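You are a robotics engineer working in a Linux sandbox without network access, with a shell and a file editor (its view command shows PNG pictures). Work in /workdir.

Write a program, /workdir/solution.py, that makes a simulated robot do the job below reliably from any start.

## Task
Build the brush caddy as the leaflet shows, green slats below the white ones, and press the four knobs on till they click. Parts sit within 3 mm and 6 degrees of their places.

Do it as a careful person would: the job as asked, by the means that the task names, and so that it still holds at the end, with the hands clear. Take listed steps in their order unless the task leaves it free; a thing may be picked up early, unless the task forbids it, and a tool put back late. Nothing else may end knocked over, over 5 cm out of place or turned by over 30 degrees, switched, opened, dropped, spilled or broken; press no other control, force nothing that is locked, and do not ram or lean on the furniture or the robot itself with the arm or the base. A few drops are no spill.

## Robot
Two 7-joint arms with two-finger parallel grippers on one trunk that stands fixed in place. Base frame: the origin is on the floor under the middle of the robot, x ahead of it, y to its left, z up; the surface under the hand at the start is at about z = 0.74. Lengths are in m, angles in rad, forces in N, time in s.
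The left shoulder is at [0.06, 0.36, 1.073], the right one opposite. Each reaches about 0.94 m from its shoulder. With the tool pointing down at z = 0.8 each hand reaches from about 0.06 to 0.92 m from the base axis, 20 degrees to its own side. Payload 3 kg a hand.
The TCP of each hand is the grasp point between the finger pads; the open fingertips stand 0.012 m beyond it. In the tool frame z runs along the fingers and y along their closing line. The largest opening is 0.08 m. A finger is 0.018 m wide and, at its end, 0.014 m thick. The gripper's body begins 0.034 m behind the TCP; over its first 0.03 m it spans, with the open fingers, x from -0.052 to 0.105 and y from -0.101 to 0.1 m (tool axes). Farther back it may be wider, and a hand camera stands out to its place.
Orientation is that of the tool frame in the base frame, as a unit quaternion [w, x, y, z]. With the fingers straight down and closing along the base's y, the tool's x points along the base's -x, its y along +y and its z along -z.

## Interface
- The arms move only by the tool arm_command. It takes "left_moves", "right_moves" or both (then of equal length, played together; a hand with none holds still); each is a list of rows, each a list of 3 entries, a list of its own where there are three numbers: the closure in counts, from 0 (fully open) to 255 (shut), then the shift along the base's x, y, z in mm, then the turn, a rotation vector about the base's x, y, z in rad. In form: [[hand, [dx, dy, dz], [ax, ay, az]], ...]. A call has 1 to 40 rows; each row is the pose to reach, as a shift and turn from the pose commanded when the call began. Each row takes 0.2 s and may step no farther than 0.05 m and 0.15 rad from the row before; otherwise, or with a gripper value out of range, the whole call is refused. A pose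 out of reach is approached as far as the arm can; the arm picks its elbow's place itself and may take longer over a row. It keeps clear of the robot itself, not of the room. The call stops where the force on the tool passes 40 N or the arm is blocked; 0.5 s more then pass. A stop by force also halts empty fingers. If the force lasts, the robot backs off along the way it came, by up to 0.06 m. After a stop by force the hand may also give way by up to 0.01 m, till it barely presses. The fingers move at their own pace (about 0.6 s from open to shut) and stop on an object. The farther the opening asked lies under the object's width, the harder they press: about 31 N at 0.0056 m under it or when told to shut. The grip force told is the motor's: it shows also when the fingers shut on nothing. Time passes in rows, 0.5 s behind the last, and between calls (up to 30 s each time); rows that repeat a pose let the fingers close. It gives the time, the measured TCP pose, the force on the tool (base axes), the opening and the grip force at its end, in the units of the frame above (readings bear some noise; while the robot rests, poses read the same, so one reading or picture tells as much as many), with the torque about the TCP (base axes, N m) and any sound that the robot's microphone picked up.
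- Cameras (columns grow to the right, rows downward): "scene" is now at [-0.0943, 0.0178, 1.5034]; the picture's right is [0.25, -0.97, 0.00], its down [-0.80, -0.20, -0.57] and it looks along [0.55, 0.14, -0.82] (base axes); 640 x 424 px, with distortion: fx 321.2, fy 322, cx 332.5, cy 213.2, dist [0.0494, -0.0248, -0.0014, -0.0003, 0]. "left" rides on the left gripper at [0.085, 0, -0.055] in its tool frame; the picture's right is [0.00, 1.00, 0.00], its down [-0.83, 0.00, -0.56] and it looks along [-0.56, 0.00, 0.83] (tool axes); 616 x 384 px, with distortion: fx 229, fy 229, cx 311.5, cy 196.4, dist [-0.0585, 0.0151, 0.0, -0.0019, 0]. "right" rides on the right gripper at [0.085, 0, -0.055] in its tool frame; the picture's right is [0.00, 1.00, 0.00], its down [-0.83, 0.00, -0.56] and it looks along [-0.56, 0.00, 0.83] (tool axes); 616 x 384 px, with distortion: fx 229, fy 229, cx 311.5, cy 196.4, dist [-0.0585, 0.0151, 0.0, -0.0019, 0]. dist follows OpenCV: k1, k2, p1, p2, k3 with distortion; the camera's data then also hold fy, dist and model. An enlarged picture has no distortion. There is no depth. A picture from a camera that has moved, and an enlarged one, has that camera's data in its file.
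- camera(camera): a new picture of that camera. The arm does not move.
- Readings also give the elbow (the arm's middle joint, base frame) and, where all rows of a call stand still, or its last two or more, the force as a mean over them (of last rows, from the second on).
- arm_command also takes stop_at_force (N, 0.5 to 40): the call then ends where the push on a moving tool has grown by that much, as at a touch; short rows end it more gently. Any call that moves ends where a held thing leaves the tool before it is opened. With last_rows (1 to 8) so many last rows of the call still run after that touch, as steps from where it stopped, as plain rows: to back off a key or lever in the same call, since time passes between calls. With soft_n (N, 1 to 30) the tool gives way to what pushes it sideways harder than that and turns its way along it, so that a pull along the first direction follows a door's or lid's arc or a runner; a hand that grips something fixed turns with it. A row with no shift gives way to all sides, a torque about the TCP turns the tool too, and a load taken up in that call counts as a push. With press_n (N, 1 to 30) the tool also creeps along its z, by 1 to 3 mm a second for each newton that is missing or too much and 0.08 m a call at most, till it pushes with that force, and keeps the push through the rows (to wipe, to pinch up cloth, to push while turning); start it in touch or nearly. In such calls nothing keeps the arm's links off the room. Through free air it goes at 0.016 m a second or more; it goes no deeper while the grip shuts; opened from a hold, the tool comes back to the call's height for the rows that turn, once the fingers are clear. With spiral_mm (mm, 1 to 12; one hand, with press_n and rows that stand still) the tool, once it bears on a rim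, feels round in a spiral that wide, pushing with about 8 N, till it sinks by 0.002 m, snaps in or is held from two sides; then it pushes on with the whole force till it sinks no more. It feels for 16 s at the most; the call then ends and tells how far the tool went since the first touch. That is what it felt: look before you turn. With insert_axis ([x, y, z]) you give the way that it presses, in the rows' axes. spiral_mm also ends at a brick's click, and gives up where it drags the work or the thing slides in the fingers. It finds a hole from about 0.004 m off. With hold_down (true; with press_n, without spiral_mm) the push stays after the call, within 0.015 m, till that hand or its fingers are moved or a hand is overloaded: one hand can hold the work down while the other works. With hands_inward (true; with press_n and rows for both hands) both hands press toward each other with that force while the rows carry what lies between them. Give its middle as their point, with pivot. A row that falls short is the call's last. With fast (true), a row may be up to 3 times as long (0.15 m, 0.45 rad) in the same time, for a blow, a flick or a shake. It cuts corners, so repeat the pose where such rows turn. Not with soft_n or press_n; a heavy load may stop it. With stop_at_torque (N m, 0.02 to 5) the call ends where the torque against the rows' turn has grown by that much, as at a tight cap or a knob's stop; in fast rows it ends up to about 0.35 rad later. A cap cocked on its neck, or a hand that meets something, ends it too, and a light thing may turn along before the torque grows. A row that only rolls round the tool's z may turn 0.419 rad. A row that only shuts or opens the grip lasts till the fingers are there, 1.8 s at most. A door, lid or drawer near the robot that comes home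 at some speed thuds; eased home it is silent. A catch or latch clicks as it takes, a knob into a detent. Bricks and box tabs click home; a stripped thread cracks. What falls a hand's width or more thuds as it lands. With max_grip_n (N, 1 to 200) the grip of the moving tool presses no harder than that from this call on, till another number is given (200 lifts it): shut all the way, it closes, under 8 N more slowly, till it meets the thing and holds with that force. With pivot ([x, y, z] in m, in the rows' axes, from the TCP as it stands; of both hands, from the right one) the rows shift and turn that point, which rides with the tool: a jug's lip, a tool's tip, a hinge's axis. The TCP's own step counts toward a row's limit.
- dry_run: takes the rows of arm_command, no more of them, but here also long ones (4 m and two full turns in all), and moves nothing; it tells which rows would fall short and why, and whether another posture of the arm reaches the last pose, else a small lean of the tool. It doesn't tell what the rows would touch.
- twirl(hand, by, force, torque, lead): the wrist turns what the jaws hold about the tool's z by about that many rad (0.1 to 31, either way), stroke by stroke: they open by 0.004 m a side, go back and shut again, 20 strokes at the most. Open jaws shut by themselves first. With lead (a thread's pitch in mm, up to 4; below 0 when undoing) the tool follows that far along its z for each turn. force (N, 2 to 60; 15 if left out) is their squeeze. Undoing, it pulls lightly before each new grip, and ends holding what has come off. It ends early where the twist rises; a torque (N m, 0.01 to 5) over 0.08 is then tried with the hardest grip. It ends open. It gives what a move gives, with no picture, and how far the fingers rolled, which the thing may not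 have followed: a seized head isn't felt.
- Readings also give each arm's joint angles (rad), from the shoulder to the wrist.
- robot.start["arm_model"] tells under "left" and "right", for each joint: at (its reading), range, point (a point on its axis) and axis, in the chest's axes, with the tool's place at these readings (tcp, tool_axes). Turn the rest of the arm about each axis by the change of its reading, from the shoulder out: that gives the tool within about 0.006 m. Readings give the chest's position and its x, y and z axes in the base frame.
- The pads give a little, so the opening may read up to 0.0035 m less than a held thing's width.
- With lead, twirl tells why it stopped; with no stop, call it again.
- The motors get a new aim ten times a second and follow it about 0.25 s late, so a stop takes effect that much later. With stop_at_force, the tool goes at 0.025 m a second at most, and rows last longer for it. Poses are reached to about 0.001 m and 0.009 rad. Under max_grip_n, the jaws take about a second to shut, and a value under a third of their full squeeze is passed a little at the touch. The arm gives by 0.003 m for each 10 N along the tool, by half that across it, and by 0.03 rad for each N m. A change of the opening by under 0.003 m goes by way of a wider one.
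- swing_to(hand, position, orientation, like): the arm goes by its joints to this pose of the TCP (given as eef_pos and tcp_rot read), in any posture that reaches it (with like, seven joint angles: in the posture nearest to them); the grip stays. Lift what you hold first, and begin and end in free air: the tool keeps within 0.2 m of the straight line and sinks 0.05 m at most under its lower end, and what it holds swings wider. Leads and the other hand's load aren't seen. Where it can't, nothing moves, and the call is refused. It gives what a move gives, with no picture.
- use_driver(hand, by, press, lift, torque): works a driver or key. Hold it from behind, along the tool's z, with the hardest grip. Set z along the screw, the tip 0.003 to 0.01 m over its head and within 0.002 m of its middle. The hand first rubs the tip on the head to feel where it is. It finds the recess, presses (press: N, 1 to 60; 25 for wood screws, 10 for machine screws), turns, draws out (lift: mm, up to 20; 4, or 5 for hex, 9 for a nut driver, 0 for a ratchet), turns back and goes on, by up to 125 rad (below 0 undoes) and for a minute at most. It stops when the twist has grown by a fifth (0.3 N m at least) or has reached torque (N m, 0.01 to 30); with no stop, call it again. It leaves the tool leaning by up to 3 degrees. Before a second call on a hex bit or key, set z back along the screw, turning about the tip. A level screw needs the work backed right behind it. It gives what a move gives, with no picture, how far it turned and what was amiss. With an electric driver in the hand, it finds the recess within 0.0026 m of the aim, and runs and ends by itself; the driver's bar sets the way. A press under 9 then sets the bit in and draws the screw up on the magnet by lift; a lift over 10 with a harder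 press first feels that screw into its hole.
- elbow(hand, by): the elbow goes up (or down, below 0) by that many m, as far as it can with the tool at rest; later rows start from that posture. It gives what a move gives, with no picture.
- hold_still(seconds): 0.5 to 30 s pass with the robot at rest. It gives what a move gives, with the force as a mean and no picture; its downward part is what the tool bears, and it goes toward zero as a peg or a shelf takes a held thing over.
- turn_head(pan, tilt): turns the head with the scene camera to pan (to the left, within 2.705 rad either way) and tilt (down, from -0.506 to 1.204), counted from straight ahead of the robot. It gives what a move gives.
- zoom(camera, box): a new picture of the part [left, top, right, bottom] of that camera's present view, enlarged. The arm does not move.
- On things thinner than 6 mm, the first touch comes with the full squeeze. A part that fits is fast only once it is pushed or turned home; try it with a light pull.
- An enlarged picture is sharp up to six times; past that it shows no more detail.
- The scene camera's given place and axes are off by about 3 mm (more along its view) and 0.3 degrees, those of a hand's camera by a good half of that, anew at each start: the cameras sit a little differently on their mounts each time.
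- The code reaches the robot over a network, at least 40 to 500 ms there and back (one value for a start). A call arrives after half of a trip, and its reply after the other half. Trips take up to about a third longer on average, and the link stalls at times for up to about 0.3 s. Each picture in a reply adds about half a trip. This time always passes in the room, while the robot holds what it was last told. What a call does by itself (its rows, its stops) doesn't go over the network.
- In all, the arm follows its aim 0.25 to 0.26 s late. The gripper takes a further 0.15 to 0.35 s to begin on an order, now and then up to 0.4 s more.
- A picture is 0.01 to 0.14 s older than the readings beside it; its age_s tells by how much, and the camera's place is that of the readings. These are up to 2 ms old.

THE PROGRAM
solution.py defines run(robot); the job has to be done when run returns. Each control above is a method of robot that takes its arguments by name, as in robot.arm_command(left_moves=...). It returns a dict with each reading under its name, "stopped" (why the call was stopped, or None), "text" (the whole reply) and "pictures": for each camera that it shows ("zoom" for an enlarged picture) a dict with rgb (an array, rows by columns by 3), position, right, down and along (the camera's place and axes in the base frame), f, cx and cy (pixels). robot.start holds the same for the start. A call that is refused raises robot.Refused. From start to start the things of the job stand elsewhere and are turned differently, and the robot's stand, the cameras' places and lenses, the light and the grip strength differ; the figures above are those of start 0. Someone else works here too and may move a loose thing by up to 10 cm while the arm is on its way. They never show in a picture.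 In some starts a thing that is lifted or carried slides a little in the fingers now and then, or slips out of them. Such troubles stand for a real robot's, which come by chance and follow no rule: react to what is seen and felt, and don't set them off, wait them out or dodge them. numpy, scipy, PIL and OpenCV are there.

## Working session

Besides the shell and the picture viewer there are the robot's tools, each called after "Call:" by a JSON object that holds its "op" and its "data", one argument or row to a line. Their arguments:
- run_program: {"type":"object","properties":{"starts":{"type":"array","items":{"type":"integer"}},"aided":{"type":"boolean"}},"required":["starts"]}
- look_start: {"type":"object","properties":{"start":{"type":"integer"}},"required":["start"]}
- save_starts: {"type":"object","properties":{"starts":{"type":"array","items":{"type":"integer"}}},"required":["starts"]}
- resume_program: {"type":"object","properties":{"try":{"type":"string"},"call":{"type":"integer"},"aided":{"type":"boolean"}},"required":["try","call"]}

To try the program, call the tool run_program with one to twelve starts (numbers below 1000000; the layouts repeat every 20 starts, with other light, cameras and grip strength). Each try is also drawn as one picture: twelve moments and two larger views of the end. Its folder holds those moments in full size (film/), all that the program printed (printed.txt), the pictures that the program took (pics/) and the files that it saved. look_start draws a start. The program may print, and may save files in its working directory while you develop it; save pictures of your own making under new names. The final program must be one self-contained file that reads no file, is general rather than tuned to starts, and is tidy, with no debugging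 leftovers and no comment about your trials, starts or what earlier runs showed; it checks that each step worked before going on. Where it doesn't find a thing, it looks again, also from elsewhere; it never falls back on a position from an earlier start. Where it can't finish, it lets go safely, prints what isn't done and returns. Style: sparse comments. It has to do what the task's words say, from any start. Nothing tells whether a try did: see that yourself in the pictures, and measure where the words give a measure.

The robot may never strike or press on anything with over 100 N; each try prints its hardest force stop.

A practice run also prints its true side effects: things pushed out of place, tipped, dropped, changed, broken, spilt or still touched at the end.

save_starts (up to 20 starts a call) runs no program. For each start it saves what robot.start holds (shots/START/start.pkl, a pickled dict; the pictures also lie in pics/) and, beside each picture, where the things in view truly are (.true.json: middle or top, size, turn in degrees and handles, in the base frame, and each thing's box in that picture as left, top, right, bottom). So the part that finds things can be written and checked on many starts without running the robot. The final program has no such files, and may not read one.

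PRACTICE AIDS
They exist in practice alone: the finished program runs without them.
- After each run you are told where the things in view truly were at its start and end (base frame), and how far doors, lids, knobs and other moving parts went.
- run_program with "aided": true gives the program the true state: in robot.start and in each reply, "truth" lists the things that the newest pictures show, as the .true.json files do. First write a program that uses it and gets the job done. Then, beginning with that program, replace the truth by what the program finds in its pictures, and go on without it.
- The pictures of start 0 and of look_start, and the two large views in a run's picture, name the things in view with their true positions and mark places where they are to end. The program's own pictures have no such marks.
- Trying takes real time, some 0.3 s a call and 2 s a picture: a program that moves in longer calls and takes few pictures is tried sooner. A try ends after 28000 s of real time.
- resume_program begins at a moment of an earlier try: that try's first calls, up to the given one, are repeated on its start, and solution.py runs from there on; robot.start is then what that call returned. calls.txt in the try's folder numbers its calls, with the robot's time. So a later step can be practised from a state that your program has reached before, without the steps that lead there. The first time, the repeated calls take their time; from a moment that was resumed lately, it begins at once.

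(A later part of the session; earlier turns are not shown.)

```bash
cd /workdir; ls; wc -l src/*
```

```text
dev
mont.py
pics
runs
shots
solution.py
src
start0
  156 src/10_geo.py
  178 src/20_models.py
  229 src/30_view.py
  144 src/40_find.py
  193 src/50_arm.py
  232 src/60_plan.py
  125 src/65_drag.py
  680 src/70_job.py
 1937 total
```

```bash
cd /workdir; cat src/10_geo.py src/20_models.py src/30_view.py
```

```text
"""Builds the brush caddy: posts, green slats, white slats, handle board, rails, knobs."""
import itertools

import cv2
import numpy as np
from scipy import ndimage
from scipy.linalg import eigh
from scipy.sparse.csgraph import dijkstra
from scipy.spatial.transform import Rotation

MM = 1e-3
DEG = np.pi / 180
TABLE = 0.74
HANDS = ("left", "right")
OTHER = {"left": "right", "right": "left"}
SIDE = {"left": 1, "right": -1}
X, Y, Z = np.eye(3)
DOWN = np.diag([-1.0, 1.0, -1.0])
CORNERS = np.array(list(itertools.product((-1, 1), repeat=3)), float)


# ---------------------------------------------------------------- geometry

def rot(vector):
    return Rotation.from_rotvec(np.reshape(vector, (-1, 3))).as_matrix().reshape(np.shape(vector) + (3,))


def rotvec(R):
    return Rotation.from_matrix(R).as_rotvec()


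def frame(p=(0, 0, 0), R=np.eye(3)):
    p, R = np.asarray(p, float), np.asarray(R, float)
    T = np.zeros(np.broadcast_shapes(p.shape[:-1], R.shape[:-2]) + (4, 4))
    T[..., :3, :3], T[..., :3, 3], T[..., 3, 3] = R, p, 1
    return T


def turn(axis, degrees):
    return frame(R=rot(axis * degrees * DEG))


def nudge(d):
    """Frame for a small shift and turn (x, y, z, rx, ry, rz)."""
    d = np.asarray(d, float)
    return frame(d[..., :3], rot(d[..., 3:]))


def shifted(T, d):
    return frame(d) @ T


inv = np.linalg.inv


def apply(T, P):
    return P @ np.swapaxes(T[..., :3, :3], -1, -2) + T[..., None, :3, 3]


def unit(v):
    return v / (np.linalg.norm(v, axis=-1, keepdims=True) + 1e-12)


def ramp(v, low, high):
    return np.clip((v - low) / (high - low), 0, 1)


def apart(A, B):
    """Distance and angle between two frames."""
    return np.linalg.norm(A[:3, 3] - B[:3, 3]), np.linalg.norm(rotvec(A[:3, :3].T @ B[:3, :3]))


class Boxes:
    """Oriented boxes: frames (..., n, 4, 4) and half sizes (n, 3)."""

    def __init__(self, frames, half):
        self.frames, self.half = frames, half

    @staticmethod
    def spans(*spans):
        s = np.array(spans, float).reshape(-1, 3, 2) * MM
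        return Boxes(frame(s.mean(2)), np.abs(s[..., 1] - s[..., 0]) / 2)

    @staticmethod
    def join(many):
        many = [Boxes.spans(), *many]
        return Boxes(np.concatenate([b.frames for b in many]), np.concatenate([b.half for b in many]))

    def at(self, T):
        return Boxes(T[..., None, :, :] @ self.frames, self.half)

    def grown(self, by):
        return Boxes(self.frames, self.half + by)

    def corners(self):
        return apply(self.frames, CORNERS * self.half[:, None])

    def lowest(self):
        return (self.frames[..., 2, 3] - (np.abs(self.frames[..., 2, :3]) * self.half).sum(-1)).min(-1)

    def local(self, P):
        return (P - self.frames[:, None, :3, 3]) @ self.frames[:, :3, :3]

    def contain(self, P):
        return (np.abs(self.local(P)) < self.half[:, None]).all(2).any(0)

    def distance(self, P):
        out = np.maximum(np.abs(self.local(P)) - self.half[:, None], 0)
        return np.linalg.norm(out, axis=2).min(0, initial=1.0)

    def hide(self, P, eye, beyond=False):
        """Which points have a box between them and the eye, or else behind them."""
        if not len(P):
            return np.zeros(0, bool)
        middle = P.mean(0)
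        ray = eye - middle
        centre = self.frames[:, :3, 3] - middle
        along = np.clip(centre @ ray / (ray @ ray), 0, 1)
        near = np.linalg.norm(centre - along[:, None] * ray, axis=1) < (
            np.linalg.norm(self.half, axis=1) + np.linalg.norm(P - middle, axis=1).max())
        some = self if beyond else Boxes(self.frames[near], self.half[near])
        a = some.local(P)
        d = (some.local(eye[None]) - a) * (-1 if beyond else 1)
        d = np.where(np.abs(d) < 1e-9, 1e-9, d)
        t0, t1 = (-some.half[:, None] - a) / d, (some.half[:, None] - a) / d
        enter, leave = np.minimum(t0, t1).max(2), np.maximum(t0, t1).min(2)
        return ((enter < leave) & (leave > 0) & (enter < 1)).any(0)

    def gap(self, other, cap=0.03):
        """Lower bound on the distance to the other boxes, one value per leading pose."""
        lead = self.frames.shape[:-3]
        A, B = self.frames.reshape(-1, len(self.half), 4, 4), other.frames
        if len(A) > 500:
            return np.concatenate([Boxes(A[k:k + 500], self.half).gap(other, cap) for k in range(0, len(A), 500)]).reshape(lead)
        reach_a = (np.abs(A[..., :3, :3]) @ self.half[:, :, None])[..., 0]
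        reach_b = (np.abs(B[:, :3, :3]) @ other.half[:, :, None])[..., 0] + cap
        close = True
        for k in range(3):
            close = close & (np.abs(A[:, :, None, k, 3] - B[:, k, 3]) < reach_a[:, :, None, k] + reach_b[:, k])
        n, i, j = np.nonzero(close)
        Ra = A[n, i, :3, :3]
        C = np.swapaxes(Ra, 1, 2) @ B[j, :3, :3]
        t = np.einsum("nij,ni->nj", Ra, B[j, :3, 3] - A[n, i, :3, 3])
        a, b, M = self.half[i], other.half[j], np.abs(C)
        sep = np.maximum((np.abs(t) - a - np.einsum("nij,nj->ni", M, b)).max(1),
                         (np.abs(np.einsum("nij,ni->nj", C, t)) - b - np.einsum("nij,ni->nj", M, a)).max(1))
        for u, v in itertools.product(range(3), repeat=2):
            u1, u2, v1, v2 = (u + 1) % 3, (u + 2) % 3, (v + 1) % 3, (v + 2) % 3
            size = np.sqrt(np.maximum(1 - C[:, u, v] ** 2, 0))
            s = (np.abs(t[:, u2] * C[:, u1, v] - t[:, u1] * C[:, u2, v]) - a[:, u1] * M[:, u2, v]
                 - a[:, u2] * M[:, u1, v] - b[:, v1] * M[:, u, v2] - b[:, v2] * M[:, u, v1])
            sep = np.maximum(sep, np.where(size > 0.05, s / np.maximum(size, 0.05), -1))
        out = np.full(len(A), float(cap))
        np.minimum.at(out, n, sep)
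        return out.reshape(lead)


# ---------------------------------------------------------------- models (sizes in mm)

def mirror(axes, *spans):
    spans = [tuple(s) for s in spans]
    for axis in axes:
        k = "xyz".index(axis) * 2
        spans += [s[:k] + (-s[k + 1], -s[k]) + s[k + 2:] for s in spans]
    return spans


class Shape:
    """A union of boxes with sampled edges and faces. Fillers stand for rounded bits and carry no samples."""

    def __init__(self, name, solid, filler=(), hull=None, step=2.0, same=(), rests=(), cuts=(11,)):
        self.name = name
        self.solid = solid if isinstance(solid, Boxes) else Boxes.spans(*solid)
        self.body = Boxes.join([self.solid, Boxes.spans(*filler)])
        self.hull = self.section = Boxes.spans(*hull) if hull else self.body
        self.same = np.array([np.eye(4), *same])
        self.tips = self.body.corners().reshape(-1, 3)
        self.middle = (self.tips.max(0) + self.tips.min(0)) / 2
        self.foot = np.array([0, 0, self.tips[:, 2].min()])
        self.radius = np.linalg.norm(self.tips - self.middle, axis=1).max()
        self.rests = [(self.resting(T), cut * MM) for T, cut in zip((np.eye(4), *rests), cuts)]
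        self.sample(step * MM)

    def resting(self, T):
        return shifted(T, -Z * apply(T, self.tips)[:, 2].min())

    def sample(self, step):
        edges, faces = [], []
        eps = 0.05 * MM
        for T, half in zip(self.solid.frames, self.solid.half):
            axes, centre = T[:3, :3].T, T[:3, 3]

            def marks(k, pitch):
                n = max(1, round(2 * half[k] / pitch))
                return ((np.arange(n) + 0.5) / n * 2 - 1) * half[k]

            for k, su, sv in itertools.product(range(3), (-1, 1), (-1, 1)):
                u, v = (k + 1) % 3, (k + 2) % 3
                a, b = axes[u] * su, axes[v] * sv
                pitch = step * np.clip(np.sqrt(half[k] / (6 * step)), 0.6, 2.5)
                P = centre + a * half[u] + b * half[v] + marks(k, pitch)[:, None] * axes[k]
                free = ~np.any([self.body.contain(P + eps * d) for d in (a + b, a - b, b - a)], 0)
                edges += [(p, axes[k], a, b) for p in P[free]]
            for k, s in itertools.product(range(3), (-1, 1)):
                u, v = (k + 1) % 3, (k + 2) % 3
                grid = np.array(list(itertools.product(marks(u, 3 * step), marks(v, 3 * step))))
                P = centre + s * half[k] * axes[k] + grid @ axes[[u, v]]
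                area = 4 * half[u] * half[v] / len(P)
                faces += [(p, s * axes[k] * area) for p in P[~self.body.contain(P + eps * s * axes[k])]]
        self.edges, self.faces = np.array(edges), np.array(faces)

    def edges_from(self, eye):
        """Visible edge points with their direction and outward side, and which are on the outline."""
        P, D, A, B = self.edges.transpose(1, 0, 2)
        look = unit(eye - P)
        fa, fb = (A * look).sum(1), (B * look).sum(1)
        keep = (np.maximum(fa, fb) > 0.05) & (np.abs((D * look).sum(1)) < 0.97)
        keep[keep] = ~self.body.hide((P + 0.05 * MM * (A + B))[keep], eye)
        out = unit(np.cross(D, look))
        out *= np.sign((out * (A + B)).sum(1))[:, None]
        outline = np.minimum(fa, fb) < 0
        outline[keep] &= ~self.body.hide((P + 1.5 * MM * out)[keep], eye, beyond=True)
        return P[keep], D[keep], out[keep], outline[keep]

    def faces_from(self, eye):
        """Visible surface points, their normals and the area that each stands for."""
        P, N = self.faces.transpose(1, 0, 2)
        area = (N * unit(eye - P)).sum(1)
        keep = area > 0
        keep[keep] = ~self.body.hide((P + 0.05 * MM * unit(N))[keep], eye)
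        return P[keep], unit(N[keep]), area[keep]


class Ball(Shape):
    def __init__(self, name, radius, foot, **more):
        self.size = radius * MM
        r = radius * 0.8
        super().__init__(name, [(-r, r, -r, r, -foot, radius)],
                         hull=[(-radius, radius, -radius, radius, -foot, radius)], **more)

    def ring(self, eye, share, n):
        look, far = unit(eye), np.linalg.norm(eye)
        u = unit(np.cross(look, [0.6, 0.5, 0.1]))
        v = np.cross(look, u)
        a = np.arange(n)[:, None] * 2 * np.pi / n
        out = np.cos(a) * u + np.sin(a) * v
        back = self.size ** 2 / far
        return look * back + out * share * np.sqrt(self.size ** 2 - back ** 2), np.cross(look, out), out

    def edges_from(self, eye):
        P, D, out = self.ring(eye, 1, 48)
        keep = P[:, 2] > -0.7 * self.size
        return P[keep], D[keep], out[keep], np.ones(keep.sum(), bool)

    def faces_from(self, eye):
        P = np.concatenate([self.ring(eye, 0.35, 6)[0], self.ring(eye, 0.75, 12)[0]])
        return P, unit(P), np.full(len(P), np.pi * self.size ** 2 / len(P))


def slat(name, body, end):
    return Shape(name, [(-body, body, -6, 6, -17.4, 17.4), *mirror("x", (body, end, -3.1, 3.1, -19.4, 19.4))],
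                 filler=mirror("xz", (body + 2, end - 2, -1.3, 1.3, 19.4, 21)),
                 hull=[(-body, body, -6, 6, -17.4, 17.4), *mirror("x", (body, end, -3.1, 3.1, -21, 21))],
                 same=FLIPS, rests=[turn(X, 90)], cuts=(33, 11))


FLIPS = [turn(X, 180), turn(Y, 180), turn(Z, 180)]
PEG_X, PEG_Y, DECK, POST_TOP = 92, 58, 12, 97
FLOOR = Shape("floor", mirror("y", (-107, 107, 7, 73, 0, DECK)) + mirror("x", (31, 107, -7, 7, 0, DECK))
              + mirror("xy", (PEG_X - 5, PEG_X + 5, PEG_Y - 5, PEG_Y + 5, DECK, 107.5)),
              filler=mirror("xy", (PEG_X - 3, PEG_X + 3, PEG_Y - 3, PEG_Y + 3, 107.5, 118)),
              hull=[(-107, 107, -73, 73, 0, DECK)]
              + mirror("xy", (PEG_X - 5, PEG_X + 5, PEG_Y - 5, PEG_Y + 5, DECK, 118)),
              step=2.5, same=[turn(Z, 180)])
POST = Shape("post", [(*s, -42.5, 42.5) for s in (
    (-15, -5.8, -15, 15), (-5.8, 15, -15, -5.8), (-5.8, -3.7, 5.8, 15), (5.8, 15, -5.8, -3.7),
    (-3.7, 5.8, 5.8, 8), (5.8, 8, -3.7, 8), (3.7, 15, 8, 15), (8, 15, 3.7, 8))],
    hull=[(-15, 15, -15, 15, -42.5, 42.5)], same=[turn(unit(X + Y), 180)], rests=[turn(X, 90), turn(Y, 90)],
    cuts=(80, 28, 28))
LONG = slat("long slat", 76, 82.7)
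SHORT = slat("short slat", 42, 48.6)
HANDLE = Shape("handle board", [(-84.5, 84.5, -6, 6, 12, 95), (-30, 30, -6, 6, 0, 12), (-65, 65, -6, 6, 95, 110.5),
                                (-40, 40, -6, 6, 135.5, 152), *mirror("x", (43, 65, -6, 6, 110.5, 127))],
               filler=mirror("x", (40, 62, -6, 6, 127, 146), (30, 43, -6, 6, 110.5, 135.5)),
               hull=[(-84.5, 84.5, -6, 6, 12, 95), (-30, 30, -6, 6, 0, 12), (-65, 65, -6, 6, 95, 110.5),
                     (-62, 62, -6, 6, 135.5, 152), *mirror("x", (34, 65, -6, 6, 110.5, 135.5))],
               step=2.5, same=[turn(Z, 180)], rests=[turn(X, 90)], cuts=(80, 11))
RAIL = Shape("top rail", [(-52, 52, -15, 15, -6, 6), *mirror("x", (64, 73, -15, 15, -6, 6)),
                          *mirror("xy", (52, 64, 6, 15, -6, 6))],
             hull=[(-73, 73, -15, 15, -6, 6)], same=FLIPS, rests=[turn(X, 90)], cuts=(11, 28))
KNOB = Ball("knob", 12.3, 9.2, same=[turn(Z, a) for a in range(15, 360, 15)])
RACK = Shape("rack", [(-88, 88, -29.5, 29.5, 0, 7), *mirror("x", (76, 88, -29.5, 29.5, 7, 19), (30, 62, -29.5, 29.5, 7, 19)),
                      (-16, 16, -29.5, 29.5, 7, 19)], step=3, same=[turn(Z, 180)])
RACK.section = Boxes.spans((-88, 88, -29.5, 29.5, 0, 19))
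HOLDER = Shape("holder", [*mirror("y", (-69.5, 69.5, 7, 21.5, 0, 17)), *mirror("x", (31, 69.5, -7, 7, 0, 17))],
               step=3, same=[turn(Z, 180)])
LEAFLET = Shape("leaflet", Boxes.spans((0, 2, -211, 211, 0, 303)).at(turn(Y, 30)), step=6)
LEAFLET.section = Boxes.spans((5, 115, -211, 211, 0, 20))
LEAFLET.hull = Boxes.join([Boxes.spans((-2, 90, -211, 211, 0, 308)).at(turn(Y, 30)),
                           Boxes.spans((90, 210, -211, 211, 0, 150))])

WRIST = Boxes.spans((-21, 21, -102, 102, -52, -34), (-26, 26, -104, 104, -75, -52), (-32, 32, -104, 104, -110, -75),
                    (-52, -27, -17, 17, -80, -43), (-45, 45, -45, 45, -300, -108), (-43, 43, -95, 95, -152, -108))
LENS = Boxes.spans((74, 110, -14, 14, -82, -48), (28, 78, -6, 6, -98, -68))
CAMERA = frame([0.085, 0, -0.055], np.array([[0, 1, 0], [-0.8264, 0, -0.5631], [-0.5631, 0, 0.8264]]).T)


def fingers(opening):
    w = opening / 2 / MM
    return Boxes.spans(*mirror("y", (-9, 9, w, w + 14, -7, 9), (-7, 7, w, w + 14, 9, 12),
                               (-10, 10, w + 4, w + 20, -16, -7), (-10.5, 10.5, w + 10, w + 25, -34, -16)))


def gripper(opening):
    return Boxes.join([WRIST, LENS, fingers(opening)])


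class Thing:
    def __init__(self, shape, colour, T):
        self.shape, self.colour, self.T = shape, colour, T

    def hull(self):
        return self.shape.hull.at(self.T)

    def centre(self):
        return apply(self.T, self.shape.middle[None])[0]

    def __str__(self):
        return f"{self.colour} {self.shape.name}" if self.shape in (LONG, SHORT) else self.shape.name


def hulls(things, without=()):
    return Boxes.join([t.hull() for t in things if t not in without])


# ---------------------------------------------------------------- pictures

def lookup(image, uv):
    """Bilinear samples of an image at pixel positions (..., 2)."""
    flat = np.ascontiguousarray(uv, np.float32).reshape(-1, 2)
    padded = np.pad(flat, ((0, -len(flat) % 1024 or 1024), (0, 0))).reshape(-1, 1024, 2)
    out = cv2.remap(image, padded, None, cv2.INTER_LINEAR, borderMode=cv2.BORDER_REPLICATE)
    return out.reshape((-1,) + image.shape[2:])[:len(flat)].reshape(uv.shape[:-1] + image.shape[2:])


class View:
    """An undistorted picture with its camera, a map for each colour and what of the robot is in the way."""

    def __init__(self, picture, camera, mounts, screen):
        self.camera, self.mounts, self.screen = camera, mounts, screen
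        axes = np.column_stack([picture[k] for k in ("right", "down", "along")])
        self.told = frame(picture["position"], Rotation.from_matrix(axes).as_matrix())
        self.f, self.c = picture["f"], np.array([picture["cx"], picture["cy"]])
        self.image = cv2.GaussianBlur(picture["rgb"].astype(np.float32), (0, 0), 0.7)
        self.size = np.array(self.image.shape[1::-1])
        self.colours = self.classify()

    @property
    def T(self):
        return self.told @ self.mounts[self.camera]

    def classify(self):
        some = self.image[::4, ::4].reshape(-1, 3) + 1
        grey = some[(some.min(1) > 0.72 * some.max(1)) & (some.max(1) > 30) & (some.max(1) < 150)]
        cast = np.median(grey / grey.mean(1, keepdims=True), 0) if len(grey) > 300 else np.ones(3)
        r, g, b = cv2.split((self.image / cast).astype(np.float32))

        def tint(excess, level, low, high):
            strongest = cv2.dilate(excess, np.ones((5, 5), np.uint8))
            return ramp(excess / (level + 15), low, high) * ramp(excess / np.maximum(strongest, 1), 0.25, 0.55)

        green = tint(g - np.maximum(r, b), g, 0.06, 0.14)
        wood = tint(r - b, r, 0.15, 0.25) * ramp((r - g) / (r + 15), 0.02, 0.06)
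        light = (r + g + b) / 3
        small = cv2.resize(light, None, fx=0.25, fy=0.25, interpolation=cv2.INTER_AREA)
        span = int(np.clip(0.07 * self.f / max(self.told[2, 3] - TABLE, 0.1) / 4, 7, 60)) | 1
        ground = cv2.morphologyEx(small, cv2.MORPH_OPEN, np.ones((span, span), np.uint8))
        ground = cv2.resize(cv2.blur(ground, (3, 3)), light.shape[::-1])
        tinted = ramp(np.maximum(g - np.maximum(r, b) - 0.06 * g, r - b - 0.16 * r), 0, 12)
        white = (1 - tinted) * ramp(light - ground, 30, 60) * ramp(light, 85, 115) * tint(light - ground, 0, 0, 1)
        card = cv2.morphologyEx(np.clip(ramp(light, 90, 120) + green + wood, 0, 1), cv2.MORPH_CLOSE, np.ones((5, 5), np.uint8))
        return dict(green=green, wood=wood, white=white, card=card, bare=np.clip(1 - green - wood - white, 0, 1))

    def project(self, P):
        T = self.T
        Q = (P - T[:3, 3]) @ T[:3, :3]
        depth = np.maximum(Q[..., 2], 1e-3)
        return self.c + self.f * Q[..., :2] / depth[..., None], depth

    def within(self, uv, border=2):
        return ((uv > border) & (uv < self.size - 1 - border)).all(-1)

    def shows(self, P, others):
        keep = self.within(self.project(P)[0])
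        keep[keep] = ~Boxes.join([self.screen, others]).hide(P[keep], self.T[:3, 3])
        return keep

    def eye(self, thing):
        return apply(inv(thing.T), self.T[None, :3, 3])[0]

    def edges(self, thing, others):
        P, D, out, outline = thing.shape.edges_from(self.eye(thing))
        R = thing.T[:3, :3].T
        P, D, out = apply(thing.T, P), D @ R, out @ R
        keep = self.shows(P + 0.3 * MM * out, others)
        return P[keep], D[keep], out[keep], outline[keep]

    def faces(self, thing, others):
        P, N, area = thing.shape.faces_from(self.eye(thing))
        P = apply(thing.T, P)
        if thing.colour == "white":  # its shaded sides are as grey as the table
            area = area * (0.15 + 0.85 * ramp(N @ thing.T[2, :3], 0, 0.7))
        keep = self.shows(P, others)
        return P[keep], area[keep]

    def normals(self, P, D, out):
        uv, depth = self.project(P)
        along = unit(self.project(P + D * MM)[0] - uv)
        normal = along[:, ::-1] * [1, -1]
        normal *= np.sign(((self.project(P + out * MM)[0] - uv) * normal).sum(1, keepdims=True))
        return uv, depth, along, normal

    def match(self, thing, others, reach):
        """For each visible edge point: how far outward the picture's edge lies, and how clear it is."""
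        P, D, out, outline = self.edges(thing, others)
        if not len(P):
            return None
        uv, depth, along, normal = self.normals(P, D, out)
        scale = self.f / depth
        spread = np.maximum(reach * scale, 1.0)[:, None]
        n = int(min(2 * spread.max(), 40)) + 4
        steps = np.arange(-n, n + 1.0)
        line = uv[:, None] + steps[:, None] * normal[:, None]
        colour = sum(lookup(self.image, line + k * along[:, None]) for k in (-1.5, 0, 1.5)) / 3
        own = lookup(self.colours[thing.colour], line)
        slope = np.linalg.norm(colour[:, 4:-2] - colour[:, 2:-4], axis=2)
        level = colour[:, 3:-3].mean(2) + 40
        inner, outer = own[:, :-6], own[:, 6:]
        if thing.colour == "white":
            inner = np.maximum(inner, 0.5 * (colour[:, :-6].mean(2) > colour[:, 6:].mean(2)))
        fitting = np.where(outline[:, None], (0.1 + inner) * (1.3 - outer), 0.1 + 0.5 * np.minimum(inner, outer))
        left, here, right = slope[:, :-2], slope[:, 1:-1], slope[:, 2:]
        clear = (ramp(slope / level, 0.02, 0.5) ** 0.5 * fitting)[:, 1:-1] * ((here >= left) & (here > right))
        steps = steps[4:-4]
        best = (clear * np.exp(-0.5 * (steps / spread) ** 2) * (np.abs(steps) < 2.5 * spread)).argmax(1)
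        pick = np.arange(len(P)), best
        bend = np.minimum(left[pick] - 2 * here[pick] + right[pick], -1e-6)
        offset = steps[best] + np.clip(0.5 * (left[pick] - right[pick]) / bend, -0.5, 0.5)
        T = self.T
        pull = np.column_stack([normal, -((uv - self.c) * normal).sum(1) / self.f]) @ T[:3, :3].T
        return dict(P=P, pull=pull, miss=offset / scale, clear=np.minimum(clear[pick], 1) * (best > 0),
                    pixel=1 / scale, outline=outline)


# ---------------------------------------------------------------- fitting models to pictures

FLAT = (0, 1, 5)
IN_JAWS = (0, 2, 4)
WIDE, TIGHT = (4, 2.5, 1.5, 0.8, 0.5), (1.2, 0.8, 0.5)


def lever(m, origin, axes):
    """Change of each edge's miss with a shift and turn about the origin, in the given axes."""
    return np.hstack([m["pull"] @ axes, np.cross(m["P"] - origin, m["pull"]) @ axes])


def trust(m, reach):
    noise = 0.25 * MM + 0.4 * m["pixel"]
    width = np.maximum(reach, 1.2 * noise)
    return m["clear"] * np.where(m["outline"], 1, 0.4) / (1 + (m["miss"] / width) ** 2) ** 2 / noise ** 2


def matches(views, group, things, reach):
    for thing in group:
        others = hulls(things, [thing]) if len(group) == 1 else Boxes.join(
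            [t.shape.body.at(t.T) if t in group else t.hull() for t in things if t is not thing])
        for view in views:
            m = view.match(thing, others, reach)
            if m:
                yield view, m


def refine(views, group, things, axes, loose, reaches=WIDE):
    """Moves the group as one body onto the pictures' edges. loose: how far it may be off along each of the axes."""
    origin, total = group[0].centre(), np.zeros(6)
    prior = np.diag(1 / np.maximum(loose, 1e-6) ** 2)
    for reach in np.array(reaches) * MM:
        found = [m for _, m in matches(views, group, things, reach)]
        if not found:
            return
        m = {k: np.concatenate([f[k] for f in found]) for k in found[0]}
        J, miss, step = lever(m, origin, axes), m["miss"], np.zeros(6)
        for share in (1.5, 1, 0.7, 0.5):
            w = trust(dict(m, miss=miss - J @ step), reach * share) / 4
            step = np.linalg.solve(J.T * w @ J + prior, J.T @ (w * miss) - prior @ total)
        total += step
        basis = frame(origin, axes)
        for thing in group:
            thing.T = basis @ nudge(step) @ inv(basis) @ thing.T
        origin = origin + axes @ step[:3]


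def hits(m, slack):
    return (np.abs(m["miss"]) < slack + 0.6 * m["pixel"]) * ramp(m["clear"], 0.03, 0.15)


def agreement(views, thing, things, slack=0.5 * MM):
    """Share of the thing's expected edges that is seen."""
    seen = np.concatenate([[0], *(hits(m, slack) for _, m in matches(views, [thing], things, slack))])
    return seen.mean()


def best_fit(views, thing, things, axes, loose, tries):
    """Fits from each (pose, reaches, handicap) and keeps the fit that agrees best with the pictures; tells how well."""
    fits = []
    for T, reaches, handicap in tries:
        thing.T = T
        refine(views, [thing], things, axes, loose, reaches)
        share = agreement(views, thing, things)
        fits.append((share - handicap, share, thing.T))
    _, share, thing.T = max(fits, key=lambda fit: fit[0])
    return share


def support(views, group, things, axes, free, slack=0.7 * MM):
    """Share of the expected edges that is seen, in the worst-supported direction, and share of the right colour."""
    found = [m for _, m in matches(views, group, things, slack)]
    if not found:
        return 0.0, 0.0
    m = {k: np.concatenate([f[k] for f in found]) for k in found[0]}
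    J = lever(m, group[0].centre(), axes)[:, free]
    J = J / np.where(np.array(free) > 2, group[0].shape.radius, 1)
    w = np.where(m["outline"], 1, 0.3)
    edges = eigh(J.T * (w * hits(m, slack)) @ J, J.T * w @ J + 0.3 * np.eye(len(free)), eigvals_only=True)[0]
    good = total = 1e-12
    for thing, view in itertools.product(group, views):
        P, area = view.faces(thing, hulls(things, [thing]))
        good += area @ lookup(view.colours[thing.colour], view.project(P)[0])
        total += area.sum()
    return edges, good / (total + 20 * MM ** 2)


def calibrate(views, floor, things, mounts):
    """Corrects how the cameras sit on their mounts, from views of the caddy's floor."""
    names = sorted({v.camera for v in views})
    loose = np.r_[0.02, 0.02, 1e-4, 1e-5, 1e-5, 0.1, np.tile([0.002, 0.002, 0.005, 0.004, 0.004, 0.004], len(names))]
    prior, total = np.diag(1 / loose ** 2), np.zeros(len(loose))
    for reach in np.array([5, 4, 3, 2, 1.5, 1.2, 1, 0.8, 0.6, 0.5]) * MM:
        H, b = prior.copy(), -prior @ total
        for view, m in matches(views, [floor], things, reach):
            J = np.zeros((len(m["P"]), len(loose)))
            k = 6 + 6 * names.index(view.camera)
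            J[:, :6] = lever(m, floor.T[:3, 3], floor.T[:3, :3])
            J[:, k:k + 6] = -lever(m, view.T[:3, 3], view.T[:3, :3])
            w = trust(m, reach) / 4
            H += J.T * w @ J
            b += J.T @ (w * m["miss"])
        step = np.linalg.solve(H, b)
        total += step
        floor.T = floor.T @ nudge(step[:6])
        for name, d in zip(names, step[6:].reshape(-1, 6)):
            mounts[name] = mounts[name] @ nudge(d)
```

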